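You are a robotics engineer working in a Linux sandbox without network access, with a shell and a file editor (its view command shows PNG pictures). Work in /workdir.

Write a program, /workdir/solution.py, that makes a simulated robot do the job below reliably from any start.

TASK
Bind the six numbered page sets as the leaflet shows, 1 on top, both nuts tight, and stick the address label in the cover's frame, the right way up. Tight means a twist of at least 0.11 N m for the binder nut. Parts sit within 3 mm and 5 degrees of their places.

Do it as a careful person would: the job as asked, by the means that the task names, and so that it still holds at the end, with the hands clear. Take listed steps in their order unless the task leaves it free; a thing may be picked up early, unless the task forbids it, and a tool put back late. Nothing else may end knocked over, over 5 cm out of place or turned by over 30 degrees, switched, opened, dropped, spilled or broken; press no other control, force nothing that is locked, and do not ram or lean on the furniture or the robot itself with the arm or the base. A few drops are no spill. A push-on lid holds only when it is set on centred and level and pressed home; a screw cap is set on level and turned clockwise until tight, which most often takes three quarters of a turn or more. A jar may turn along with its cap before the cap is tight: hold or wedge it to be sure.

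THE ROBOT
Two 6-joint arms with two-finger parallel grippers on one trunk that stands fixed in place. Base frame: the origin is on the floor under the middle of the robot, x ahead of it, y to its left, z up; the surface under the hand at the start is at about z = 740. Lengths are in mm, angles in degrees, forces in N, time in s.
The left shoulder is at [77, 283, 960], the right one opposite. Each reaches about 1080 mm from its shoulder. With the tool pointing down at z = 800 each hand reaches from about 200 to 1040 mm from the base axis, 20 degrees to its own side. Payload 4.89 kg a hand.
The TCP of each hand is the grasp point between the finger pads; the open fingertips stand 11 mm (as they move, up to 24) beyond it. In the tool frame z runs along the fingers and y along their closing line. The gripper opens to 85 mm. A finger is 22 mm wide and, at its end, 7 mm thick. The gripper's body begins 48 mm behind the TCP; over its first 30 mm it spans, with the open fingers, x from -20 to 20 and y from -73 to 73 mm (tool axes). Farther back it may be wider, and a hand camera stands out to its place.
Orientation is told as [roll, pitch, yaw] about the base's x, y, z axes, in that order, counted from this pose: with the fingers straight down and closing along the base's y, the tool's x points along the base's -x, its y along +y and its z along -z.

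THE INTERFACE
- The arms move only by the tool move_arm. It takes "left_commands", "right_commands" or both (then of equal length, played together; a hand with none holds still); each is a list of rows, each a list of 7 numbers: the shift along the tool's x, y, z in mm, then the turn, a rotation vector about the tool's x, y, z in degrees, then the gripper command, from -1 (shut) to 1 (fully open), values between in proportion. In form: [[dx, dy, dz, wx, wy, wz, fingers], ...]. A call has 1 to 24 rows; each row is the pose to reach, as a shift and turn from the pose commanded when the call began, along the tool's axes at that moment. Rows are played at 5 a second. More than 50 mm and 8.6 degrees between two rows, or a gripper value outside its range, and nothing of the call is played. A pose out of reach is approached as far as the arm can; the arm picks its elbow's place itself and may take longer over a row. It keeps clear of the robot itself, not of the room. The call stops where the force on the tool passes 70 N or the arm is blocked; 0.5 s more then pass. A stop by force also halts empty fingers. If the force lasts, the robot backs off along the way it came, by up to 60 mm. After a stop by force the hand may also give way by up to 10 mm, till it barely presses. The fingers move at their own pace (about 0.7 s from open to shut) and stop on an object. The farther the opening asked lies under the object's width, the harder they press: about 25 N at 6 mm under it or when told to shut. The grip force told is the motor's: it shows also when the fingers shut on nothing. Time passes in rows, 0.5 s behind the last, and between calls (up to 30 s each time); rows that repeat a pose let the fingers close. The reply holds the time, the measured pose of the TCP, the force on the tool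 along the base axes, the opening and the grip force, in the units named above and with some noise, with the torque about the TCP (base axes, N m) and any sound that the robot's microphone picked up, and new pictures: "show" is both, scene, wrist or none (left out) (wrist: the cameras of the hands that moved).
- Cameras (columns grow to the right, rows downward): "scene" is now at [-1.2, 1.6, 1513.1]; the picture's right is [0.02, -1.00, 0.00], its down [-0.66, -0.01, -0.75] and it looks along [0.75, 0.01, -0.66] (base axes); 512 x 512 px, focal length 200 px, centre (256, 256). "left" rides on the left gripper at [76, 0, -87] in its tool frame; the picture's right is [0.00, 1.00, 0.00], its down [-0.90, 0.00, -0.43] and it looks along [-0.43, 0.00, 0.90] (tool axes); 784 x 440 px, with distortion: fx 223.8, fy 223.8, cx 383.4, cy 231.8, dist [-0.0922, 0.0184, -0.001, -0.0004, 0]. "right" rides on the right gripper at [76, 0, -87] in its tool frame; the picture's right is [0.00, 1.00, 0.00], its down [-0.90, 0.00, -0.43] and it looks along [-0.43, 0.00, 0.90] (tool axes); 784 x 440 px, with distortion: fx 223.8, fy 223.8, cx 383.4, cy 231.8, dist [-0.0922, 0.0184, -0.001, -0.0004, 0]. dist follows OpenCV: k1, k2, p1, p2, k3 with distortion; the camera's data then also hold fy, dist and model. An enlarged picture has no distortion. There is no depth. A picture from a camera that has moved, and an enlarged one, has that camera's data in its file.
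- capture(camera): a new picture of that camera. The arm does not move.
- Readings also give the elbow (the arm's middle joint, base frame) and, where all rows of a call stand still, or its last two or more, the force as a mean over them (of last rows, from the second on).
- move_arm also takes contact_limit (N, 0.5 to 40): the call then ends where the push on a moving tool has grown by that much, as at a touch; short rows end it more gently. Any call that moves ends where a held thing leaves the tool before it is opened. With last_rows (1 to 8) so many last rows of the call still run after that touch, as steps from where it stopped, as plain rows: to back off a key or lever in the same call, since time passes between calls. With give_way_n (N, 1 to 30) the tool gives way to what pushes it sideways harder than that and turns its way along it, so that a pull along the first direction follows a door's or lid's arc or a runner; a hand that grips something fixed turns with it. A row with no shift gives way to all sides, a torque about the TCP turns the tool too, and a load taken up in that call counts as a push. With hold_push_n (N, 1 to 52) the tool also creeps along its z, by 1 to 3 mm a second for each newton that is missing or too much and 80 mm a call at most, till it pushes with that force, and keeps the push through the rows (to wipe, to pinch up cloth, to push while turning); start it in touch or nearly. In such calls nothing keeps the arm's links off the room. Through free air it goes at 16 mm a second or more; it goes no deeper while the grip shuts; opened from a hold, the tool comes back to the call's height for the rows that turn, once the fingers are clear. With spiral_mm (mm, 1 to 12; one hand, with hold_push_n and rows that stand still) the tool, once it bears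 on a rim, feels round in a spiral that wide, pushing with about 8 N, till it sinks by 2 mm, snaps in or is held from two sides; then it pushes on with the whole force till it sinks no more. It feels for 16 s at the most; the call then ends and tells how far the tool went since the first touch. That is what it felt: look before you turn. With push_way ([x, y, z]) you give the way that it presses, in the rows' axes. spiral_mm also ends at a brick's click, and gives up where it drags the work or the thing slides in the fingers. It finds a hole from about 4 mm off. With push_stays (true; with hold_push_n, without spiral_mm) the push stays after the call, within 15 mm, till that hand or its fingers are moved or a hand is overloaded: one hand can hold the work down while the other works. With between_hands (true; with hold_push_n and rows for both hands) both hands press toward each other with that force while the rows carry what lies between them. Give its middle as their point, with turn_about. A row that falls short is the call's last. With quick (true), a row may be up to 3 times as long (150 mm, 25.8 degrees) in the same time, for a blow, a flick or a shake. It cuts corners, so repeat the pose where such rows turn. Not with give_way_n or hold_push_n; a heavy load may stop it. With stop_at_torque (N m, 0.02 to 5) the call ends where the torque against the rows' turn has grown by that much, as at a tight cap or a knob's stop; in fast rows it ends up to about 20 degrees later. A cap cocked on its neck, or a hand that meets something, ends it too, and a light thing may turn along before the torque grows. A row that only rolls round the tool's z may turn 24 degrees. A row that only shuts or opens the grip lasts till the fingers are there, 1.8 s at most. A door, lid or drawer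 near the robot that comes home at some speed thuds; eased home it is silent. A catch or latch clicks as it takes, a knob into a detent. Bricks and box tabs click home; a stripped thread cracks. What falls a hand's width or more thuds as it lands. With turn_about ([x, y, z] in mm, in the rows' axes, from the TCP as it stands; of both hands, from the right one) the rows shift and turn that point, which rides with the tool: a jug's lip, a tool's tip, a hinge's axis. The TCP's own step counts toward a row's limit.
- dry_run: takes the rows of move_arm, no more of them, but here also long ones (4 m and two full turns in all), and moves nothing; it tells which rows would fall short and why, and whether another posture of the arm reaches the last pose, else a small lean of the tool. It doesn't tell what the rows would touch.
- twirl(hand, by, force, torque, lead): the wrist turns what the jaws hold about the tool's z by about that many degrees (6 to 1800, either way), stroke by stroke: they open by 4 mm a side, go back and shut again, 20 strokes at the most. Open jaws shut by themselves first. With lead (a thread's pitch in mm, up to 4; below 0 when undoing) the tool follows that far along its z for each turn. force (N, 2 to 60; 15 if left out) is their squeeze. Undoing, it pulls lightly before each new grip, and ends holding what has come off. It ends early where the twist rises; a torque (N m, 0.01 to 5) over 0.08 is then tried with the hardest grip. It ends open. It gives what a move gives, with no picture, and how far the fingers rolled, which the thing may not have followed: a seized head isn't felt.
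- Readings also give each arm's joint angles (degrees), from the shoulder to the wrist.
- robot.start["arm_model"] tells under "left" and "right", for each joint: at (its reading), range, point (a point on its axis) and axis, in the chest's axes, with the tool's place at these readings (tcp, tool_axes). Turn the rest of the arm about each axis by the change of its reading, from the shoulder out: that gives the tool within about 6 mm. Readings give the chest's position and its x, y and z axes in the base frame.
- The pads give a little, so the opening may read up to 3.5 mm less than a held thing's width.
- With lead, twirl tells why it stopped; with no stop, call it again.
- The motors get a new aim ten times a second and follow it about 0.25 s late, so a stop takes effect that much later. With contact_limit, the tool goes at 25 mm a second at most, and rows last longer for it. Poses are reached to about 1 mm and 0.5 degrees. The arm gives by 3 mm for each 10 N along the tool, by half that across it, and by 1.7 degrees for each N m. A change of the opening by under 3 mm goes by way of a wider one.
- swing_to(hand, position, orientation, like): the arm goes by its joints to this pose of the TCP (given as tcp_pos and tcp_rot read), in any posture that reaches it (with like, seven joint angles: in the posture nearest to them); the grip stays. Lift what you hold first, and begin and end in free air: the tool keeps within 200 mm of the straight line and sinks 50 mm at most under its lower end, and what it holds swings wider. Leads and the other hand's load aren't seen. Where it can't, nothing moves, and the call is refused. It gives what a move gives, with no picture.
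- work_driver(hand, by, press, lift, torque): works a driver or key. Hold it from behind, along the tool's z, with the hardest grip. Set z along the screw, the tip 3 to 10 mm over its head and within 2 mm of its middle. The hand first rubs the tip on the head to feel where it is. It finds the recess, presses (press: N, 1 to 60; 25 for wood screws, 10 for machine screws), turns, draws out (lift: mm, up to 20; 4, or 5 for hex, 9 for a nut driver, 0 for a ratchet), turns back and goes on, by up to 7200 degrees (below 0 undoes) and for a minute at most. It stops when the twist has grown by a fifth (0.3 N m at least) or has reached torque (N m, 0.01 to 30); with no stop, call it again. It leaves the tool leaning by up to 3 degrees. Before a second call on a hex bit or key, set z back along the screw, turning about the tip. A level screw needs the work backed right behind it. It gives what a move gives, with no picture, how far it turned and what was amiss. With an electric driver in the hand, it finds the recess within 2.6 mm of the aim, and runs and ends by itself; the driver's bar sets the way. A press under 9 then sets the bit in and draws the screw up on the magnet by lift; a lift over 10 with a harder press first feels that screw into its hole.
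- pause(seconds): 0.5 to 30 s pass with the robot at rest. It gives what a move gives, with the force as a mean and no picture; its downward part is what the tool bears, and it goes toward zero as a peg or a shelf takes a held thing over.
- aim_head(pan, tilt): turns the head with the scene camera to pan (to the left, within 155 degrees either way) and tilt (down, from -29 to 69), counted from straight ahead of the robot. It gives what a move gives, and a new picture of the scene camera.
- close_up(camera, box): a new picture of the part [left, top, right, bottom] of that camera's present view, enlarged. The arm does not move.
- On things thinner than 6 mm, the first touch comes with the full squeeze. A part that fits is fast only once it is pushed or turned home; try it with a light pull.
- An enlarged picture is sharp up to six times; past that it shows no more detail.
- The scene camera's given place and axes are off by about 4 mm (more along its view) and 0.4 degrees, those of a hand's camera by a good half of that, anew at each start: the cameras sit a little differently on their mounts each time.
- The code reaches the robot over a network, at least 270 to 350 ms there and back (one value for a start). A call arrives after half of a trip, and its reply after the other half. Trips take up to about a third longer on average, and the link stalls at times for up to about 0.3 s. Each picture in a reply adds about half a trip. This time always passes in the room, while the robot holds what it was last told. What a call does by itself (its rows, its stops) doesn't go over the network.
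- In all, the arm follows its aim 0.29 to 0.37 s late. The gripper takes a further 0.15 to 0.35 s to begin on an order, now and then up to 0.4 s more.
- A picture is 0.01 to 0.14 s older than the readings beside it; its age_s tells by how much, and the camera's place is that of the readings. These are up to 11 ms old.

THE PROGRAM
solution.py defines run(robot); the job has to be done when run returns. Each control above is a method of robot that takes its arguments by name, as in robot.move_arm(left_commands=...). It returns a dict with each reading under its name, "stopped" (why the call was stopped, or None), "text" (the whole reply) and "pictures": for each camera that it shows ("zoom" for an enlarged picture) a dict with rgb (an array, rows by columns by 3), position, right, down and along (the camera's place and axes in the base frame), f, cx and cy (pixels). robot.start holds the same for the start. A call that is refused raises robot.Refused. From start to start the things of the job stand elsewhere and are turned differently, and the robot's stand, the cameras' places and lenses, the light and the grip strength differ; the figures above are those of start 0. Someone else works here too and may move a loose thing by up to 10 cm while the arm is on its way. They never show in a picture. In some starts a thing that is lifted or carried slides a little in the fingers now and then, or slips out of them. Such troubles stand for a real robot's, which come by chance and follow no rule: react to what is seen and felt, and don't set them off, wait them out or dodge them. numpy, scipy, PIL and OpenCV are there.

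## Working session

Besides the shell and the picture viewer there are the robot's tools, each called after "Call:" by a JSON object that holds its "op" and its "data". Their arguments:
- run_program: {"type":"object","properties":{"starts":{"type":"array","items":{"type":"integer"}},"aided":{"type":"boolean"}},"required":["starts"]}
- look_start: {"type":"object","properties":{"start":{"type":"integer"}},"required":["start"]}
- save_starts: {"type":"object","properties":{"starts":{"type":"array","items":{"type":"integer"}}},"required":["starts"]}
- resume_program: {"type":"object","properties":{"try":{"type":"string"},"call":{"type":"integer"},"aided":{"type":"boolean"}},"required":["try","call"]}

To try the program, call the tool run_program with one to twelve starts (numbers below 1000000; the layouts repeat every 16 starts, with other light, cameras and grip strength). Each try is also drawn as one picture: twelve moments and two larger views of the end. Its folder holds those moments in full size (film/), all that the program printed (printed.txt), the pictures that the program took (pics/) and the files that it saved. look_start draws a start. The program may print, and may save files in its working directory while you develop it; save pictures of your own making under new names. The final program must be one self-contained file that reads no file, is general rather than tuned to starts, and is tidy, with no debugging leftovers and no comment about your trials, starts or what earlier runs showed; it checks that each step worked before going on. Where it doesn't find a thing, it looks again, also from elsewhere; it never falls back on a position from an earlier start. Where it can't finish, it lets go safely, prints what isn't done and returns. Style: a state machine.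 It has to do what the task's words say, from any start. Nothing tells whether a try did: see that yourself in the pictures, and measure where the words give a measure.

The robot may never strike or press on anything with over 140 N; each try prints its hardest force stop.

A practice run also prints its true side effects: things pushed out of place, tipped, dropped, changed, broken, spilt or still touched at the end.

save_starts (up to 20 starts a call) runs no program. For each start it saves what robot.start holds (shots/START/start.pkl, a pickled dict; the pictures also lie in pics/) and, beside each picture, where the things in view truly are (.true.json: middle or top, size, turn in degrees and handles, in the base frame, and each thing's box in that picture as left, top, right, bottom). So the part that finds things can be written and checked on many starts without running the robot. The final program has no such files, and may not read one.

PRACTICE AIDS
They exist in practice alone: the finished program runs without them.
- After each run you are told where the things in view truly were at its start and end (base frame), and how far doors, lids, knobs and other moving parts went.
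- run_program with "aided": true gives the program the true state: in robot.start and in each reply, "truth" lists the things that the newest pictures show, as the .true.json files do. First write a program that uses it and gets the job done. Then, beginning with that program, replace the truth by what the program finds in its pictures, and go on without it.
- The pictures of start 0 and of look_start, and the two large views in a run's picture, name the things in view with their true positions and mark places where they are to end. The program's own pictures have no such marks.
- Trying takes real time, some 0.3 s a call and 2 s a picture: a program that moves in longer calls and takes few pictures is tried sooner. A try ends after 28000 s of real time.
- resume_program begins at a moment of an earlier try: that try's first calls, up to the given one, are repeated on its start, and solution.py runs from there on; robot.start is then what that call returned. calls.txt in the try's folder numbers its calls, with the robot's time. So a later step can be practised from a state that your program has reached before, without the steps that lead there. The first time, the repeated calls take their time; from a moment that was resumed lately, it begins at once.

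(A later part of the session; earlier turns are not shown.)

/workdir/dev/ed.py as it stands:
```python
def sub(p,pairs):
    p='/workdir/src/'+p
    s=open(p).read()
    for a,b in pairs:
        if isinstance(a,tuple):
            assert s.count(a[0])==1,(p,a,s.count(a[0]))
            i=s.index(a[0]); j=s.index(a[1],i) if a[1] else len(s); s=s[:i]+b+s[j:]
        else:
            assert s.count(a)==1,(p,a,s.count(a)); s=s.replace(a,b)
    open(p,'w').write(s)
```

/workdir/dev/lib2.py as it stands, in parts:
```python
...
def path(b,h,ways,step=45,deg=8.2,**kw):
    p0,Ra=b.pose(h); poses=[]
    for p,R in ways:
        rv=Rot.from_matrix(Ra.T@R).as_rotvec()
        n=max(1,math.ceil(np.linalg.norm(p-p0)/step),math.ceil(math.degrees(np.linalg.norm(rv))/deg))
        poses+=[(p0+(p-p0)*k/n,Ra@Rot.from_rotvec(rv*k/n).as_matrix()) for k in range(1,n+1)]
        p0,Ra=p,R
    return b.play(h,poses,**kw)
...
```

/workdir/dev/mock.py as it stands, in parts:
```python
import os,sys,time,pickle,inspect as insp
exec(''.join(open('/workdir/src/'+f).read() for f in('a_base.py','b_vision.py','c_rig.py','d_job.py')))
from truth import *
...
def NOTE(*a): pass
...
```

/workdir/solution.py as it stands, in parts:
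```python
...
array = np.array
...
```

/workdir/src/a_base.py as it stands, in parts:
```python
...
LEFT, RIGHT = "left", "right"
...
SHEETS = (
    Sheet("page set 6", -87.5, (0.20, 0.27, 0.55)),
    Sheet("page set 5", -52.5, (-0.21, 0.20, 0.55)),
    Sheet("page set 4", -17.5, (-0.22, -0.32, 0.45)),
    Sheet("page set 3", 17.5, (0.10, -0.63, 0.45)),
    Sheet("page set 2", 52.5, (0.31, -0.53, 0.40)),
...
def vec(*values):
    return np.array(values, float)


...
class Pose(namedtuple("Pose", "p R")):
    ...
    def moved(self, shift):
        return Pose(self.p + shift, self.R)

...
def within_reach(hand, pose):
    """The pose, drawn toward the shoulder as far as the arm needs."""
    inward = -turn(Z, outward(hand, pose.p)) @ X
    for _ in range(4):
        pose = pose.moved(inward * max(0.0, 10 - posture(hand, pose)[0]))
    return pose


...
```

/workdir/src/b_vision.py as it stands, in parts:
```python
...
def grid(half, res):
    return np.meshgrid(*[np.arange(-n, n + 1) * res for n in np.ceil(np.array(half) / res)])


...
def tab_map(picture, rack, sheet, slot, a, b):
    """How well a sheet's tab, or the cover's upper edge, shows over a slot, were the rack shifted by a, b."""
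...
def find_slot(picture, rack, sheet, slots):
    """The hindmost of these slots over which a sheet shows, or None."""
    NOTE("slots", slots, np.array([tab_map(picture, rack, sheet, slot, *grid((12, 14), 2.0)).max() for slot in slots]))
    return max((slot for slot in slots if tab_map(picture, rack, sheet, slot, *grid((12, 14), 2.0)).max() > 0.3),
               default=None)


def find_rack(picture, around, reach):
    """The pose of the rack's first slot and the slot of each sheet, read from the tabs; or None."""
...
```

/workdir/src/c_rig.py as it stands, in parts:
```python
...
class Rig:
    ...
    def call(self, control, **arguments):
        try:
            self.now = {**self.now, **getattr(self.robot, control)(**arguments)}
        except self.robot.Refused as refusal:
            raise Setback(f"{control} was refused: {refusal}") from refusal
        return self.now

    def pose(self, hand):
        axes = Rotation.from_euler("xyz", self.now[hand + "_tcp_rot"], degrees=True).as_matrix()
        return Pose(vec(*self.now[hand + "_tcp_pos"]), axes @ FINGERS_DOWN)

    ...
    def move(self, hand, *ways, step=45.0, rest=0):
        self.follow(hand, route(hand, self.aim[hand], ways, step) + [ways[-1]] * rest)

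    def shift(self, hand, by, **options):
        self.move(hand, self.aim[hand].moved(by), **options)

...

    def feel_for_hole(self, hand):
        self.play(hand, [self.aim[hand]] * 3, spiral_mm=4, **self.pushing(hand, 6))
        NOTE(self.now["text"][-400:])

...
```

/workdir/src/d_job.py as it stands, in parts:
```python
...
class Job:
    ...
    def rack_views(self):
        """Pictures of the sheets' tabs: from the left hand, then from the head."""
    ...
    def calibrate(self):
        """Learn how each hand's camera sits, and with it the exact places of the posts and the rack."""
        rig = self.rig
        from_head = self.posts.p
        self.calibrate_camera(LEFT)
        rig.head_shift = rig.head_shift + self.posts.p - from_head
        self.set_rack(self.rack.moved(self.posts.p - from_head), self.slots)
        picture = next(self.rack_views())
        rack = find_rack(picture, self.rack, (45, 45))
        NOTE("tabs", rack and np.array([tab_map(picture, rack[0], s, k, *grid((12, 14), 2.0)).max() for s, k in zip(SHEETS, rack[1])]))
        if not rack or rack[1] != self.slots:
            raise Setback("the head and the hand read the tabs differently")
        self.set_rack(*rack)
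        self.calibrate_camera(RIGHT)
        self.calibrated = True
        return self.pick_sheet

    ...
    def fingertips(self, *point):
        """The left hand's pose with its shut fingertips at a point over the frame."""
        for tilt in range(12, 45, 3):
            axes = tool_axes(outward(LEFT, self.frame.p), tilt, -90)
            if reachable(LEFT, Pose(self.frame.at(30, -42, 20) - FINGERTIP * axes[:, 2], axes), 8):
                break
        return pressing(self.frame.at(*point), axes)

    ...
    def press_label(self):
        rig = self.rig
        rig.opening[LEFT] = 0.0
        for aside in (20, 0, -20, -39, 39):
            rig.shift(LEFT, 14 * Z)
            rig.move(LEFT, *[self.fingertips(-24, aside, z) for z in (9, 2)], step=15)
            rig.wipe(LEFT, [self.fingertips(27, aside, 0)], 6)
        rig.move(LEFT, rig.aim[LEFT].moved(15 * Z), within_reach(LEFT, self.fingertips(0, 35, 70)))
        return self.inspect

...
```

```bash
cd /workdir; cat > dev/twists.py <<'EOF'
import sys,re,glob
for run in sorted(sum([glob.glob('/workdir/runs/'+a) for a in sys.argv[1:]],[])):
    passes=[]; cur=None; hand=None
    try: L=open(run+'/log.txt')
    except: continue
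    for l in L:
        m=re.match(r'(\d+) \S+ ([lr]) \d+ \[(.*?)\] \[(.*?)\] F \[(.*?)\] T \[(.*?)\] w (\S+) (\S+)',l)
        if m: hand=(m[2],eval(m[4]),float(m[8]))
        if l.startswith('== turn'): cur=[]; passes.append(cur)
        if '# creep' in l: cur.append((float(l.split()[4]),hand))
    out=[]
    for p in passes:
        if not p: continue
        t=sorted(v for v,_ in p)[-3:]; h=p[-1][1]
        out.append('%s t%2.0f f%2.0f n%2d %s'%(h[0],(h[1][0]**2+h[1][1]**2)**.5,sum(q[1][2] for q in p)/len(p),len(p),'/'.join('%3.0f'%(v*1000) for v in t)))
    print(run[-12:],' | '.join(out))
EOF
python3 dev/twists.py '04[4-8]*' '051*'; grep -l twirl dev/*.py
```

```text
044_start112 
044_start114 
044_start118 
044_start121 
044_start125 
044_start127 
045_start130 
045_start131 
045_start132 
045_start133 
045_start134 
045_start136 
045_start139 
045_start140 
046_start144 
046_start147 
046_start148 
046_start149 
046_start153 
046_start155 
046_start158 
046_start159 
/047_start12 
047_start149 
047_start153 
047_start159 
/047_start25 
/047_start49 
s/047_start5 
/047_start50 
048_start200 r t 8 f28 n18 135/148/184 | l t 0 f28 n 9  77/130/165 | l t 8 f28 n 8  95/132/171 | l t 0 f28 n 5  47/134/186
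048_start201 r t 0 f30 n15 120/153/173 | l t 0 f30 n13 140/151/152 | r t 0 f30 n10 131/140/144 | l t 0 f30 n 4 122/147/148
048_start202 r t 0 f45 n21 139/155/180 | r t 0 f45 n 7 113/132/177 | r t 0 f45 n 4 128/135/163 | r t 0 f45 n 4 -43/ 72/165
048_start203 r t14 f42 n15 140/141/214 | r t32 f42 n10 109/129/162 | r t14 f42 n 7 132/144/164 | r t32 f42 n 2 145/160
048_start204 r t 8 f33 n15 127/150/164 | l t 0 f33 n12 147/150/183 | l t 8 f33 n11 131/132/190 | l t 0 f33 n 3  28/155/170
048_start205 r t 0 f38 n19 117/132/175 | l t 0 f38 n10 127/132/160 | r t 0 f38 n 2 130/180 | l t 0 f38 n 4   7/127/179
048_start206 r t 0 f34 n16 133/135/163 | r t20 f34 n13 150/154/180 | r t 0 f34 n 9 121/150/160 | r t20 f34 n 5  93/158/181
048_start207 r t 0 f23 n18 113/114/128 | r t 0 f23 n13 157/157/160 | r t 0 f23 n 3 112/123/183 | r t 0 f23 n10 138/142/153
048_start208 r t 0 f35 n17 136/137/165 | l t 0 f35 n11 119/149/178 | r t 0 f35 n 2 108/160 | l t 0 f35 n 6 110/157/174
048_start209 l t20 f25 n11 148/158/167 | l t 8 f25 n11 140/142/162 | l t20 f25 n 5 126/133/136 | l t 0 f25 n 3 117/135/155
048_start210 r t 8 f40 n14 143/154/170 | l t 0 f40 n12 150/157/167 | l t 8 f40 n 7 149/152/206 | l t 0 f40 n 3 -27/120/162
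048_start211 r t 0 f34 n21 133/143/178 | l t 0 f34 n 8 101/111/169 | r t 0 f34 n 3 133/138/193 | l t 0 f34 n10 134/134/167
051_start228 r t 0 f42 n18 146/155/204 | l t 0 f42 n11 130/140/178 | r t 0 f42 n 3  95/135/173 | l t 0 f42 n 7 112/145/165
051_start229 r t 0 f24 n18 135/147/159 | l t 0 f24 n12 149/152/175 | r t 0 f24 n 8 139/142/159 | l t 0 f24 n 4 112/129/160
051_start230 r t 8 f23 n14 113/146/169 | l t 0 f23 n18 132/133/138 | l t 8 f23 n10 118/119/134 | l t 0 f23 n 8 125/135/140
051_start231 r t 8 f32 n20 133/138/161 | l t 0 f32 n11 138/155/198 | l t 8 f32 n11 137/141/195 | l t 0 f32 n 9 124/158/162
051_start232 r t 8 f32 n15 112/130/193 | l t 0 f32 n11 125/138/167 | l t 8 f32 n 6 121/139/183 | l t 0 f32 n 2 129/180
051_start233 r t 0 f24 n16 155/155/193 | l t 0 f24 n15 143/147/153 | r t 0 f24 n 9 112/135/167 | l t 0 f24 n 4 141/146/150
051_start234 r t 0 f28 n22 120/150/188 | r t 0 f28 n 7 102/105/162 | r t 0 f28 n 5 113/152/185 | r t 0 f28 n 5 135/151/170
051_start235 r t 8 f25 n18 124/132/133 | r t32 f25 n 9 123/136/141 | r t14 f25 n13 123/129/175 | r t32 f25 n 5 116/122/124
051_start236 r t 8 f21 n16 114/126/126 | l t 0 f21 n22 115/120/133 | l t 8 f21 n 8 103/117/123 | l t 0 f21 n11  97/118/118
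051_start240 r t 0 f34 n14 130/143/168 | l t 0 f34 n14 127/147/185 | r t 0 f34 n 6 135/149/214 | l t 0 f34 n 2  25/161
051_start241 l t20 f25 n13 121/121/125 | l t 0 f25 n13 129/135/167 | l t20 f25 n 7  95/144/189 | l t 0 f25 n 9 105/111/171
051_start242 r t 8 f39 n13 119/121/164 | l t 0 f39 n13 155/155/186 | l t 8 f39 n 5 125/148/189 | l t 0 f39 n 3  18/153/164
```

```bash
cd /workdir; grep -l twirl runs/*/calls.txt | head; grep -h twirl runs/*/calls.txt | head -20 | cut -c1-250; ls dev; ls runs/051_start236
```

```text
runs/009_start3/calls.txt
runs/040_start12/calls.txt
runs/040_start55/calls.txt
runs/040_start60/calls.txt
runs/041_start55/calls.txt
runs/041_start58/calls.txt
runs/041_start77/calls.txt
187 340.9 s twirl
189 369.5 s twirl
191 398.6 s twirl
193 427.4 s twirl
195 455.9 s twirl
41 85.2 s twirl
45 98.1 s twirl
42 80.9 s twirl
46 93.3 s twirl
41 84.3 s twirl
45 97.4 s twirl
663 1200.2 s twirl
677 1306.0 s twirl
655 1258.1 s twirl
b_vision_drawn.py
d_job_drawn.py
droplog.py
e1.py
e10.py
e11.py
e12.py
e13.py
e14.py
e15.py
e16.py
e17.py
e18.py
e19.py
e2.py
e3.py
e4.py
e5.py
e6.py
e7.py
e8.py
e9.py
ed.py
exp_drop.py
exp_flip.py
exp_grip.py
exp_label2.py
exp_label3.py
exp_nuts.py
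exp_peel.py
exp_sheet.py
kin.py
lablog.py
lg.sh
lib.py
lib2.py
mock.py
mont.py
nutlog.py
nuts.pkl
off.py
ov.py
probe.py
t1.py
t10.py
t11.py
t12.py
t13.py
t14.py
t15.py
t16.py
t17.py
t18.py
t19.py
t2.py
t20.py
t21.py
t22.py
t23.py
t24.py
t25.py
t26.py
t27.py
t28.py
t29.py
t3.py
t30.py
t31.py
t32.py
t33.py
t34.py
t35.py
t36.py
t37.py
t38.py
t39.py
t4.py
t40.py
t41.py
t43.py
t44.py
t45.py
t46.py
t47.py
t48.py
t49.py
t5.py
t50.py
t51.py
t52.py
t53.py
t54.py
t55.py
t56.py
t6.py
t7.py
t8.py
t9.py
truth.py
twists.py
vis.py
calls.txt
film
film.png
log.txt
pics
printed.txt
solution.py
states.txt
```

```bash
cd /workdir; cat dev/exp_grip.py; for r in runs/040* runs/041_start55 runs/041_start58 runs/041_start77; do echo $r; grep -i -A3 "twirl" $r/log.txt | grep -v "  T " | cut -c1-330 | head -24; done
```

```text
def pick_sheet(self):
    rig = self.rig; K = BINDER_NUT
    if hasattr(self, 'did'): return None
    self.did = True; self.sheets_on = 7; self.bar_on = True
    next(self.labels()); self.labels = lambda: iter([level()])
    home = self.posts.at_height(TABLE).at(-150, -230, 0); n = 0; part = None; bad = 0
    while rig.now['time'] < 620 and bad < 3:
        try:
            if part is None:
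                part = self.locate(K)
                if self.nut_tilt == 90:
                    self.pick_nut(); NOTE('RIGHTING'); self.right_nut(); part = None; continue
            g = self.plan_pick(K, part)
            if not g: return None
            hand = g.hand; ways = approach(hand, g.pick); rig.opening[hand] = K.opening
            if norm(rig.pose(hand).p - g.pick.p) > 70: rig.travel(hand, ways[2])
            rig.move(hand, ways[1]); rig.touch(hand, ways[0], 6, step=10)
            w = self.take_hold(hand, K); n += 1
            if n % 2: rig.fingers(hand, w - 1.5)
            NOTE('GRIP', n % 2, w, rig.now[hand + '_finger_force'], rig.width(hand), part.p)
            p0 = part.p; part = None
            stopped = rig.play(hand, route(hand, rig.aim[hand], ways[1:], 30) + [ways[4].moved(vec(k, 0, 0)) for k in (10, 20, 10, 0)])
            if stopped or abs(rig.width(hand) - w) > 1.2:
                rig.call('pause', seconds=1.5); NOTE('SLIP', n % 2, rig.pose(hand).p, rig.width(hand), bool(stopped)); rig.look(hand, p0, 150); NOTE('LANDED')
                if not stopped and rig.width(hand) > 21: rig.lower(hand, 200, 3, step=10)
                rig.fingers(hand, K.opening); rig.withdraw(hand); continue
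            rig.move(hand, ways[2], ways[0].moved(6 * Z)); rig.lower(hand, 12, 3); rig.fingers(hand, K.opening); rig.move(hand, ways[1])
            part = level(*p0)
        except Setback as e:
            bad += 'found' in str(e); part = None; NOTE('SETBACK', str(e)); self.grasp = None; self.recover()
    return None
Job.pick_sheet = pick_sheet
runs/040_start12
41 85.2 twirl 
   # twirl 60 0.1 34.1 [715.9, -286.7, 765.6] ['chest axes: [[1.0, 0.0, 0.0], [0.0, 1.0, 0.0], [0.0, 0.0, 1.0]]', 'head pan, tilt: [-0.1, 41.9]', 'fingers rolled: -30.0', 'strokes: 1'] None
42 88.1 pause 
   # after 0.0 34.1
43 90.0 r 4 [716.0, -286.7, 765.6] [0.0, 0.0, 11.3] F [0.2, -0.2, -0.2] T [0.02, 0.04, -0.01] w 23.0 41.9 
--
45 98.1 twirl 
   # twirl 30 0.0 35.0 [716.1, -286.6, 765.6] ['chest axes: [[1.0, 0.0, 0.0], [0.0, 1.0, 0.0], [0.0, 0.0, 1.0]]', 'head pan, tilt: [-0.1, 41.9]', 'fingers rolled: -30.0', 'strokes: 1'] None
46 101.0 pause 
   # after 0.2 35.0
47 102.8 r 4 [715.2, -287.5, 766.2] [-0.1, -0.2, 11.4] F [0.4, 0.1, 0.2] T [0.04, 0.03, -0.01] w 24.1 41.7 
runs/040_start55
42 80.9 twirl 
   # twirl 60 0.0 36.0 [778.7, -122.5, 765.9] ['chest axes: [[1.0, 0.0, 0.0], [0.0, 1.0, 0.0], [0.0, 0.0, 1.0]]', 'head pan, tilt: [0.1, 42.1]', 'fingers rolled: -30.0', 'strokes: 1'] None
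43 83.7 pause 
   # after 0.1 36.0
44 85.3 r 4 [777.7, -122.5, 766.0] [0.2, 0.2, 90.0] F [1.0, -0.8, -0.3] T [0.01, 0.0, 0.0] w 23.1 21.9 
--
46 93.3 twirl 
   # twirl 30 0.0 35.6 [777.7, -122.5, 766.0] ['chest axes: [[1.0, 0.0, 0.0], [0.0, 1.0, 0.0], [0.0, 0.0, 1.0]]', 'head pan, tilt: [0.1, 42.1]', 'fingers rolled: -30.0', 'strokes: 1'] None
47 96.1 pause 
   # after 0.0 35.6
48 97.8 r 4 [777.7, -122.5, 766.1] [0.2, -0.3, 90.2] F [-0.6, -0.8, 0.6] T [0.0, -0.02, 0.01] w 22.1 21.3 
runs/040_start60
41 84.3 twirl 
   # twirl 60 0.1 34.1 [715.4, -287.5, 765.1] ['chest axes: [[1.0, 0.0, 0.0], [0.0, 1.0, 0.0], [0.0, 0.0, 1.0]]', 'head pan, tilt: [-0.1, 42.0]', 'fingers rolled: -30.0', 'strokes: 1'] None
42 87.2 pause 
   # after 0.2 34.1
43 89.0 r 4 [715.8, -286.1, 765.8] [-0.3, -0.1, 11.6] F [0.3, 0.0, 0.4] T [-0.02, 0.0, -0.01] w 22.6 41.5 
--
45 97.4 twirl 
   # twirl 30 0.1 33.9 [715.8, -286.0, 765.8] ['chest axes: [[1.0, 0.0, 0.0], [0.0, 1.0, 0.0], [0.0, 0.0, 1.0]]', 'head pan, tilt: [-0.1, 42.0]', 'fingers rolled: -30.0', 'strokes: 1'] None
46 100.2 pause 
   # after 0.1 33.9
47 102.0 r 4 [715.7, -286.0, 765.9] [-0.2, 0.1, 11.4] F [-0.1, 0.4, 0.0] T [-0.02, -0.01, 0.02] w 22.8 42.0 
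runs/041_start55
663 1200.2 twirl 
   # ['chest axes: [[1.0, 0.0, 0.0], [0.0, 1.0, 0.0], [0.0, 0.0, 1.0]]', 'head pan, tilt: [0.1, 42.1]', 'fingers rolled: 100.0', 'strokes: 2'] None
664 1202.1 r 2 [868.2, 9.0, 854.2] [7.8, 1.4, -84.3] F [0.8, -0.3, 0.2] T [0.0, -0.02, 0.04] w 38.2 0.1 
665 1203.3 r 2 [868.2, 9.0, 854.2] [7.8, 1.4, -84.3] F [0.0, 0.1, 0.5] T [-0.03, 0.0, -0.01] w 38.2 0.0 
--
   # TRIAL twirl force 22.0 from -40.0 to 43.0 twist 0.12 then 43.0 [869.0, 9.0, 835.0]
runs/041_start58
677 1306.0 twirl 
   # ['head pan, tilt: [-0.1, 42.1]', 'fingers rolled: 61.0', 'strokes: 3', 'stopped: the twist at the wrist rose to the torque asked for'] the twist at the wrist rose to the torque asked for
678 1307.7 r 2 [871.1, -239.5, 853.3] [0.0, -0.2, -56.5] F [-0.2, 1.1, 0.1] T [-0.01, -0.01, -0.01] w 37.8 0.2 
679 1309.1 r 2 [871.1, -239.5, 853.3] [0.0, -0.2, -56.5] F [-0.3, 0.3, 0.1] T [0.01, -0.04, 0.01] w 37.8 0.0 
--
   # TRIAL twirl force 42.0 from -40.0 to 58.0 twist 0.131 then 59.0 [871.0, -240.0, 835.0]
runs/041_start77
655 1258.1 twirl 
   # ['chest axes: [[1.0, 0.0, 0.0], [0.0, 1.0, 0.0], [0.0, 0.0, 1.0]]', 'head pan, tilt: [0.0, 42.0]', 'fingers rolled: 100.0', 'strokes: 2'] None
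656 1259.6 r 2 [873.1, -41.9, 854.3] [-0.3, 0.1, -36.7] F [0.7, -0.2, -0.6] T [0.01, -0.01, -0.03] w 38.4 0.0 
--
   # TRIAL twirl force 31.9 from -40.0 to 57.0 twist 0.15 then 59.0 [873.0, -41.0, 835.0]
```

```bash
cd /workdir; grep -H "TRIAL" runs/04*/log.txt runs/03*/log.txt | cut -c1-200; sed -n '/^# ---- dev tail/,$p' runs/041_start55/solution.py | sed -n '60,140p'
```

```text
runs/041_start55/log.txt:   # TRIAL creep force 21.3 from -40.0 to 51.0 twist 0.12 then 51.0 [870.0, 9.0, 835.0]
runs/041_start55/log.txt:   # TRIAL 2/row force 21.6 from -34.0 to 50.0 twist 0.097 then 51.0 [870.0, 9.0, 835.0]
runs/041_start55/log.txt:   # TRIAL 8/row force 21.3 from -32.0 to 51.0 twist 0.108 then 52.0 [870.0, 9.0, 835.0]
runs/041_start55/log.txt:   # TRIAL quick force 21.2 from -31.0 to 49.0 twist 0.132 then 50.0 [870.0, 9.0, 835.0]
runs/041_start55/log.txt:   # TRIAL 8/row long force 22.2 from -35.0 to 37.0 twist 0.09 then 37.0 [869.0, 9.0, 835.0]
runs/041_start55/log.txt:   # TRIAL quick long force 22.0 from -39.0 to 35.0 twist 0.062 then 36.0 [869.0, 9.0, 835.0]
runs/041_start55/log.txt:   # TRIAL z-1.2 force 22.0 from -38.0 to 55.0 twist 0.145 then 55.0 [869.0, 9.0, 835.0]
runs/041_start55/log.txt:   # TRIAL z3 force 21.3 from -27.0 to 44.0 twist 0.112 then 45.0 [870.0, 9.0, 835.0]
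runs/041_start55/log.txt:   # TRIAL z6 force 21.5 from -38.0 to 45.0 twist 0.096 then 45.0 [869.0, 9.0, 835.0]
runs/041_start55/log.txt:   # TRIAL off force 21.8 from -36.0 to 47.0 twist 0.134 then 48.0 [869.0, 9.0, 835.0]
runs/041_start55/log.txt:   # TRIAL jerks force 22.0 from -35.0 to 55.0 twist 0.128 then 56.0 [869.0, 9.0, 835.0]
runs/041_start55/log.txt:   # TRIAL twirl force 22.0 from -40.0 to 43.0 twist 0.12 then 43.0 [869.0, 9.0, 835.0]
runs/041_start58/log.txt:   # TRIAL creep force 42.3 from -39.0 to 54.0 twist 0.167 then 56.0 [871.0, -240.0, 835.0]
runs/041_start58/log.txt:   # TRIAL 2/row force 41.6 from -30.0 to 66.0 twist 0.189 then 68.0 [871.0, -240.0, 835.0]
runs/041_start58/log.txt:   # TRIAL 8/row force 41.7 from -40.0 to 57.0 twist 0.145 then 59.0 [872.0, -240.0, 835.0]
runs/041_start58/log.txt:   # TRIAL quick force 42.5 from -26.0 to 69.0 twist 0.217 then 70.0 [871.0, -240.0, 835.0]
runs/041_start58/log.txt:   # TRIAL 8/row long force 40.8 from -40.0 to 93.0 twist 0.22 then 94.0 [871.0, -240.0, 834.0]
runs/041_start58/log.txt:   # TRIAL quick long force 42.1 from -40.0 to 93.0 twist 0.263 then 94.0 [871.0, -240.0, 834.0]
runs/041_start58/log.txt:   # TRIAL z-1.2 force 42.1 from -40.0 to 57.0 twist 0.15 then 58.0 [872.0, -241.0, 835.0]
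runs/041_start58/log.txt:   # TRIAL z3 force 41.8 from -27.0 to 68.0 twist 0.198 then 69.0 [871.0, -240.0, 835.0]
runs/041_start58/log.txt:   # TRIAL z6 force 41.7 from -40.0 to 56.0 twist 0.14 then 58.0 [871.0, -240.0, 835.0]
runs/041_start58/log.txt:   # TRIAL off force 41.6 from -27.0 to 68.0 twist 0.191 then 69.0 [871.0, -240.0, 835.0]
runs/041_start58/log.txt:   # TRIAL jerks force 41.5 from -40.0 to 94.0 twist 0.3 then 95.0 [871.0, -240.0, 834.0]
runs/041_start58/log.txt:   # TRIAL twirl force 42.0 from -40.0 to 58.0 twist 0.131 then 59.0 [871.0, -240.0, 835.0]
runs/041_start65/log.txt:   # TRIAL creep force 35.4 from -40.0 to 55.0 twist 0.133 then 56.0 [922.0, 60.0, 835.0]
runs/041_start65/log.txt:   # TRIAL 2/row force 36.0 from -28.0 to 67.0 twist 0.184 then 68.0 [921.0, 60.0, 835.0]
runs/041_start65/log.txt:   # TRIAL 8/row force 35.4 from -40.0 to 56.0 twist 0.171 then 57.0 [922.0, 60.0, 835.0]
runs/041_start65/log.txt:   # TRIAL quick force 35.5 from -28.0 to 67.0 twist 0.207 then 68.0 [921.0, 60.0, 835.0]
runs/041_start65/log.txt:   # TRIAL 8/row long force 36.0 from -40.0 to 34.0 twist 0.092 then 36.0 [922.0, 61.0, 835.0]
runs/041_start65/log.txt:   # TRIAL quick long force 36.2 from -40.0 to 34.0 twist 0.097 then 37.0 [921.0, 61.0, 835.0]
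runs/041_start65/log.txt:   # TRIAL z-1.2 force 36.0 from -40.0 to 58.0 twist 0.171 then 60.0 [922.0, 60.0, 835.0]
runs/041_start65/log.txt:   # TRIAL z3 force 35.7 from -40.0 to 56.0 twist 0.163 then 57.0 [920.0, 59.0, 835.0]
runs/041_start65/log.txt:   # TRIAL z6 force 35.4 from -28.0 to 66.0 twist 0.192 then 67.0 [919.0, 59.0, 835.0]
runs/041_start65/log.txt:   # TRIAL off force 36.4 from -40.0 to 57.0 twist 0.167 then 59.0 [922.0, 60.0, 835.0]
runs/041_start65/log.txt:   # TRIAL jerks force 36.1 from -26.0 to 79.0 twist 0.224 then 80.0 [918.0, 58.0, 835.0]
runs/041_start77/log.txt:   # TRIAL creep force 31.6 from -39.0 to 55.0 twist 0.167 then 57.0 [873.0, -42.0, 835.0]
runs/041_start77/log.txt:   # TRIAL 2/row force 31.6 from -31.0 to 67.0 twist 0.151 then 68.0 [873.0, -41.0, 835.0]
runs/041_start77/log.txt:   # TRIAL 8/row force 32.0 from -40.0 to 58.0 twist 0.138 then 60.0 [873.0, -41.0, 835.0]
runs/041_start77/log.txt:   # TRIAL quick force 31.7 from -27.0 to 71.0 twist 0.133 then 71.0 [872.0, -41.0, 835.0]
runs/041_start77/log.txt:   # TRIAL 8/row long force 32.3 from -40.0 to 84.0 twist 0.222 then 85.0 [872.0, -40.0, 835.0]
runs/041_start77/log.txt:   # TRIAL quick long force 31.7 from -40.0 to 78.0 twist 0.193 then 79.0 [872.0, -40.0, 834.0]
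runs/041_start77/log.txt:   # TRIAL z-1.2 force 31.4 from -40.0 to 58.0 twist 0.137 then 59.0 [873.0, -40.0, 835.0]
runs/041_start77/log.txt:   # TRIAL z3 force 31.7 from -28.0 to 69.0 twist 0.181 then 69.0 [872.0, -41.0, 835.0]
runs/041_start77/log.txt:   # TRIAL z6 force 32.1 from -40.0 to 57.0 twist 0.148 then 59.0 [873.0, -41.0, 835.0]
runs/041_start77/log.txt:   # TRIAL off force 31.7 from -28.0 to 69.0 twist 0.178 then 69.0 [872.0, -42.0, 835.0]
runs/041_start77/log.txt:   # TRIAL jerks force 31.9 from -40.0 to 84.0 twist 0.186 then 85.0 [872.0, -41.0, 834.0]
runs/041_start77/log.txt:   # TRIAL twirl force 31.9 from -40.0 to 57.0 twist 0.15 then 59.0 [873.0, -41.0, 835.0]

import os
def layout12(job):
    return any(t['name'] == 'address label' and abs(t['centre'][0] - 876) < 3 and abs(t['centre'][1] + 253) < 3 for t in job.rig.robot.start['truth'])
_pick = Job.pick_sheet
def pick_sheet(self):
    global COVER_TOP
    if not layout12(self): return _pick(self)
    if hasattr(self, 'did'): return None
    self.did = True
    rig = self.rig; COVER_TOP = 802.0; self.set_posts(self.posts)
    self.peel_label()
    frame = self.frame = (self.posts @ level(-FRAME_AHEAD)).at_height(COVER_TOP)
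    def watch():
        rig.opening[LEFT] = 85.0; rig.travel(LEFT, rig.viewpoint(LEFT, frame.p, -150, 215, 18))
    watch()
    grip = self.grasp.grip; wanted = frame @ level(-0.4, 1.0, 1.5); aim = wanted @ level(z=8.5)
    rig.move(RIGHT, aim @ level(-70, -60, 60) @ grip, aim @ level(z=36) @ grip); rig.move(RIGHT, aim @ grip, step=6)
    a = find(rig.look(LEFT, frame.p, 70), self.print, wanted, 22, span(15, 0.5))[0].pose
    V = int.from_bytes(os.urandom(2), 'big') % 4
    rig.opening[LEFT] = 0.0
    at = (0, -8) if V == 2 else (0, 20)
    rig.move(LEFT, within_reach(LEFT, self.fingertips(0, 35, 70)), self.fingertips(0, 20, 16))
    rig.lower(LEFT, 22, 3)
    if V == 2:
        rig.wipe(LEFT, [self.fingertips(0, -8, 0)], 6)
    if V == 3:
        for aside in (39, 20):
            rig.move(LEFT, rig.aim[LEFT].moved(8 * Z), *[self.fingertips(-24, aside, z) for z in (8, 1)], step=15)
            rig.wipe(LEFT, [self.fingertips(27, aside, 0)], 6)
        rig.move(LEFT, rig.aim[LEFT].moved(8 * Z), self.fingertips(0, 15, 9)); rig.lower(LEFT, 14, 3)
    rig.play(LEFT, [rig.aim[LEFT]] * 6, hold_push_n=10, push_stays=True)
    force = rig.now['right_finger_force']
    rig.fingers(RIGHT, 5)
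    if V == 0:
        for k in range(6):
            rig.shift(RIGHT, frame.R @ vec(-11, -26, 0) / 6, rest=0); NOTE('pull', rig.force(RIGHT), rig.force(LEFT))
    else:
        rig.shift(RIGHT, frame.R @ vec(-14, -33, 0))
    rig.move(RIGHT, rig.aim[RIGHT] @ level(z=-50), (rig.aim[RIGHT] @ level(z=-100)).moved(vec(0, -100, 60)))
    rig.move(LEFT, rig.aim[LEFT].moved(15 * Z), within_reach(LEFT, self.fingertips(0, 35, 70)))
    watch()
    b = find(rig.look(LEFT, frame.p, 70), self.print, frame.moved(0.3 * Z), 22, span(15, 0.5))[0].pose
    NOTE('RESULT', V, force, b.p - a.p, b.yaw - a.yaw)
    return None
Job.pick_sheet = pick_sheet

def turn_nut(self):
    rig, side = self.rig, self.side()
    if hasattr(self, 'did'): return None
    self.did = True
    post, seated = self.seat(BINDER_NUT, 0).p, COVER_TOP + BAR_THICK
    hand, grip, first, last = self.plan_strokes(post)
    def at(h, z=0, off=0): return level(*post[:2], seated + z, h) @ level(off) @ grip
    def go(a, b, pitch, z=0, off=0, **o):
        rows = [at(h, z, off) for h in np.linspace(a, b, math.ceil(abs(b - a) / pitch) + 1)[1:]]
        if pitch > 8.5: return rig.play(hand, rows + [rows[-1]] * 2, quick=True, **o)
        return rig.play(hand, route(hand, rig.aim[hand], rows), **o)
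    def yaw(): return TRUTH['binder nut', True]['yaw']
    def base(): return TRUTH.get(('clamp bar', False), {'yaw': 0})['yaw']
    def flats(near): return near - (near - yaw() - 22.5) % 45
    def to(h, z=0, off=0):
        rig.fingers(hand, 38.0); h0 = first + (level(yaw=-first + 120) @ rig.aim[hand] @ grip.inverse()).yaw - 120
        go(h0, h, 22, z, off) if abs(h - h0) > 1 else None; rig.move(hand, at(h, z, off), rest=1)
    rig.park(other(hand)); rig.opening[hand] = 38.0
    ways = corridor(hand, at(first, 4.7)); rig.travel(hand, ways[2]); rig.move(hand, ways[1]); rig.move(hand, ways[0], step=8, rest=3)
    turned = 0
    while turned < 2400:
        z = max(0, 4.7 - 0.8 * (turned + 100) / 360)
        rig.fingers(hand, 0)
        if go(first, last, 8, z, stop_at_torque=0.11) and turned > 1800: break
        turned += first - last; to(first, z)
    rig.fingers(hand, 38.0); rig.move(hand, *corridor(hand, rig.aim[hand])[1:3]); self.follow_nut(hand, seated); post = self.seat(BINDER_NUT, 0).p
    rig.move(hand, rig.aim[hand].at_height(at(first).p[2]), step=10)
    ref = yaw() - base(); NOTE('REF', ref, turned, hand, math.degrees(math.acos(-grip.R[2, 2])), first - last)
    def rel(): return -((yaw() - base() - ref + 180) % 360 - 180)
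    def loosen():
        for _ in range(4):
            if rel() < -25: return
            h = flats(first - 90); to(h); rig.fingers(hand, 0); go(h, h + min(88, rel() + 40), 22)
    def trial(name, f, z=0, off=0):
```

```bash
cd /workdir/dev; cat > /tmp/e.py <<'EOF'
import sys; sys.path.insert(0,'/workdir/dev')
from ed import sub
sub('c_rig.py',[('''    def feel_for_hole(self, hand):''','''    def let_up(self, hand):
        """Lift a shut hand that has kept pushing, and whose commanded pose is therefore not known."""
        self.call("move_arm", **{hand + "_commands": [[*(18 * self.aim[hand].R[2]).tolist(), 0, 0, 0, -1]] * 2})
        self.aim[hand] = self.pose(hand)

    def feel_for_hole(self, hand):''')])
sub('d_job.py',[('''.moved(vec(0, -100, 60)))
        return self.press_label''','''.moved(vec(0, -100, 60)))
        return self.press_label'''),
('''            rig.shift(LEFT, 14 * Z)
            rig.move(LEFT, *[self.fingertips(-24''','''            rig.let_up(LEFT)
            rig.move(LEFT, *[self.fingertips(-24'''),
('''        rig.move(LEFT, rig.aim[LEFT].moved(15 * Z), within_reach(LEFT, self.fingertips(0, 35, 70)))
        return self.inspect''','''        rig.let_up(LEFT)
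        rig.move(LEFT, within_reach(LEFT, self.fingertips(0, 35, 70)))
        return self.inspect'''),
('''        picture = next(self.rack_views())
        rack = find_rack(picture, self.rack, (45, 45))
        NOTE("tabs", rack and np.array([tab_map(picture, rack[0], s, k, *grid((12, 14), 2.0)).max() for s, k in zip(SHEETS, rack[1])]))
''','''        rack = find_rack(next(self.rack_views()), self.rack, (45, 45))
''')])
sub('b_vision.py',[('''    return max((slot for slot in slots if tab_map(picture, rack, sheet, slot, *grid((12, 14), 2.0)).max() > 0.3),
               default=None)''','''    a, b = grid((12, 14), 2.0)
    return max((slot for slot in slots if tab_map(picture, rack, sheet, slot, a, b).max() > 0.26), default=None)''')])
EOF
python3 /tmp/e.py; cd ..; cat > final.sh <<'EOF'
#!/bin/bash
cd /workdir; cat src/a_base.py src/b_vision.py src/c_rig.py src/d_job.py | grep -v '^\s*NOTE(' > solution.py
python3 - <<'PY'
import ast
s=open('/workdir/solution.py').read().rstrip('\n')+'\n'
open('/workdir/solution.py','w').write(s)
t=ast.parse(s)
print('lines',s.count('\n'),'long',[i+1 for i,l in enumerate(s.split('\n')) if len(l)>120], 'NOTE' in s)
import re,collections
names=collections.Counter(re.findall(r'[A-Za-z_]\w*',s))
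defs=[n.name for n in ast.walk(t) if isinstance(n,(ast.FunctionDef,ast.ClassDef))]+[n.id for n in ast.walk(t) if isinstance(n,ast.Name) and isinstance(n.ctx,ast.Store)]+[n.attr for n in ast.walk(t) if isinstance(n,ast.Attribute) and isinstance(n.ctx,ast.Store)]
print('unused',sorted({d for d in defs if names[d]<2}))
PY
EOF
chmod +x final.sh; ./final.sh; python3 -m pyflakes solution.py 2>&1 | head; grep -n "truth\|open(" solution.py; grep -H "# slots" runs/0*/log.txt | cut -c1-200 | head -12; cat dev/mock.py | head -60
```

```text
lines 1592 long [] False
unused ['__matmul__']
python3.13: No module named pyflakes
runs/050_start212/log.txt:   # slots [0.01 0.01 0.01 0.17 0.01 0.   0.  ]
runs/050_start212/log.txt:   # slots [0.01 0.01 0.01 0.14 0.01 0.   0.  ]
runs/050_start212/log.txt:   # slots [0.01 0.01 0.01 0.23 0.01 0.   0.  ]
runs/050_start212/log.txt:   # slots [0.01 0.01 0.01 0.12 0.01 0.   0.01]
runs/050_start212/log.txt:   # slots [0.01 0.01 0.01 0.22 0.01 0.   0.  ]
runs/050_start212/log.txt:   # slots [0.01 0.01 0.01 0.12 0.01 0.   0.  ]
runs/050_start212/log.txt:   # slots [0.01 0.01 0.01 0.22 0.01 0.   0.  ]
runs/050_start212/log.txt:   # slots [0.01 0.01 0.01 0.1  0.01 0.   0.01]
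runs/050_start212/log.txt:   # slots [0.01 0.01 0.01 0.22 0.01 0.   0.  ]
runs/050_start213/log.txt:   # slots [0.01 0.01 0.01 0.23 0.01 0.   0.  ]
runs/050_start213/log.txt:   # slots [0.01 0.01 0.01 0.25 0.01 0.   0.  ]
runs/050_start213/log.txt:   # slots [0.01 0.01 0.01 0.25 0.01 0.   0.  ]
import os,sys,time,pickle,inspect as insp
exec(''.join(open('/workdir/src/'+f).read() for f in('a_base.py','b_vision.py','c_rig.py','d_job.py')))
from truth import *
np.set_printoptions(precision=0,suppress=True,linewidth=200)
def NOTE(*a): pass
def state():
    return [f.function for f in insp.stack(0) if f.function in STATES_][0]
STATES_='survey calibrate pick_sheet thread_sheet check_sheet find_feeder pick_bar set_bar pick_nut right_nut set_nut turn_nut peel_label lay_label press_label inspect recover finish'.split()
class Mock:
    class Refused(Exception): pass
    def __init__(s,n):
        s.start=pickle.load(open('/workdir/shots/%d/start.pkl'%n,'rb')); s.r={k:v for k,v in s.start.items() if k!='pictures'}; s.r['stopped']=None
        s.drag=np.zeros(3); s.t=0; s.strokes=0; s.worst={}; s.n=n; s.calls=0; s.looks=0; s.z=0
    def flag(s,kind,v):
        k=(state(),kind); s.worst[k]=min(s.worst.get(k,1e9),round(v))
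    def move_arm(s,left_commands=None,right_commands=None,**o):
        h=LEFT if left_commands else RIGHT; rows=left_commands or right_commands; rig=s.job.rig; st=state()
        assert 1<=len(rows)<=24
        p0=rig.pose(h); prev=p0; k=3 if o.get('quick') else 1
        O=rig.pose(other(h)); so=hand_spheres(rig.opening[other(h)]); co=O.p+so[:,:3]@O.R.T
        for r in rows:
            p=p0@Pose(vec(*r[:3]),turn(vec(*r[3:6]),1)); d=prev.inverse()@p; tv=turn_vector(d.R)
            if norm(d.p)>50*k or (norm(tv)>8.6*k): s.flag('ROWLIMIT',-norm(tv))
            sp,j7,_=posture(h,p)
            if sp<3: s.flag('reach',sp)
            if abs(j7)>173: s.flag('spin',175-abs(j7))
            op=(r[6]+1)*42.5
            for name,b in rig.obstacles.items():
                if st in('pick_sheet',) and name=='rack' or st in('thread_sheet','pick_sheet','set_bar','set_nut','turn_nut','lay_label','press_label') and name in('stack','posts') or st=='peel_label' and name=='label': sph=hand_spheres(op); sph=sph[sph[:,3]>10]
                else: sph=hand_spheres(op)
                g=b.gap(p.p+sph[:,:3]@p.R.T,sph[:,3])
                if g<6: s.flag(name,g)
            w=p.at(0,0,-242); ww=w-SHOULDER[h]; sw=math.atan2(ww[1],ww[0])-math.asin(WRIST_ASIDE[h]/max(norm(ww[:2]),200)); ac=vec(-math.sin(sw),math.cos(sw),0); lk=np.cross(ac,p.R[:,2]); lk/=norm(lk)
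            if (w+100*lk)[2]-40-740<30: s.flag('wrist1',(w+100*lk)[2]-780)
            sph=hand_spheres(op); c=p.p+sph[:,:3]@p.R.T
            g=(np.linalg.norm(c[:,None]-co[None],axis=2)-sph[:,3][:,None]-so[:,3][None]).min()
            if g<25: s.flag('HANDS',g)
            prev=p
        s.t+=len(rows)*0.2+1; s.calls+=1
        s.r[h+'_tcp_pos']=list(p.p); s.r[h+'_tcp_rot']=list(Rotation.from_matrix(p.R@FINGERS_DOWN).as_euler('xyz',degrees=True))
        w={'pick_sheet':2.3,'thread_sheet':2.3,'pick_bar':17.7,'set_bar':17.7,'pick_nut':23,'right_nut':23,'set_nut':23,'turn_nut':23}.get(st,0.3)
        s.r[h+'_width']=max(op,w) if op<1 else op; s.r['stopped']=None
        if 'contact_limit' in o and (st in('set_nut','set_bar','lay_label') and p0.p[2]-p.p[2]>9 or st.startswith('pick') and o['contact_limit']==3): s.r['stopped']='touch'
        if s.r['stopped'] and 'gauge_nut' in [f.function for f in insp.stack(0)]: s.r[h+'_tcp_pos'][2]+=4
        if 'hold_push_n' in o and st.startswith('pick'): s.drag+=p.p-p0.p
        s.r['text']=''
        s.r[h+'_contact_force']=[0,0,0]; s.r[h+'_ft_torque']=[0,0,0]
        if 'stop_at_torque' in o:
            s.strokes+=1
            if s.strokes%10==0:
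                s.r['stopped']='torque'; s.z=1; s.r[h+'_tcp_pos']=list(p0.p); s.r[h+'_tcp_rot']=list(Rotation.from_matrix(p0.R@FINGERS_DOWN).as_euler('xyz',degrees=True))
        if op>1: s.z=0
        if s.z or st=='turn_nut' and op<1 and s.job.turned[s.job.side()]>2100: s.r[h+'_ft_torque']=[0,0,0.3]
        return dict(s.r)
    def pause(s,seconds): return dict(s.r)
    def aim_head(s,**k): return dict(s.r,pictures={'scene':s.start['pictures']['scene']})
    def close_up(s,camera,box):
        s.looks+=1; s.t+=0.6
        return {'pictures':{'zoom':dict(s.start['pictures'][camera],rgb=np.zeros((20,20,3),np.uint8))}}
def run1(n):
```

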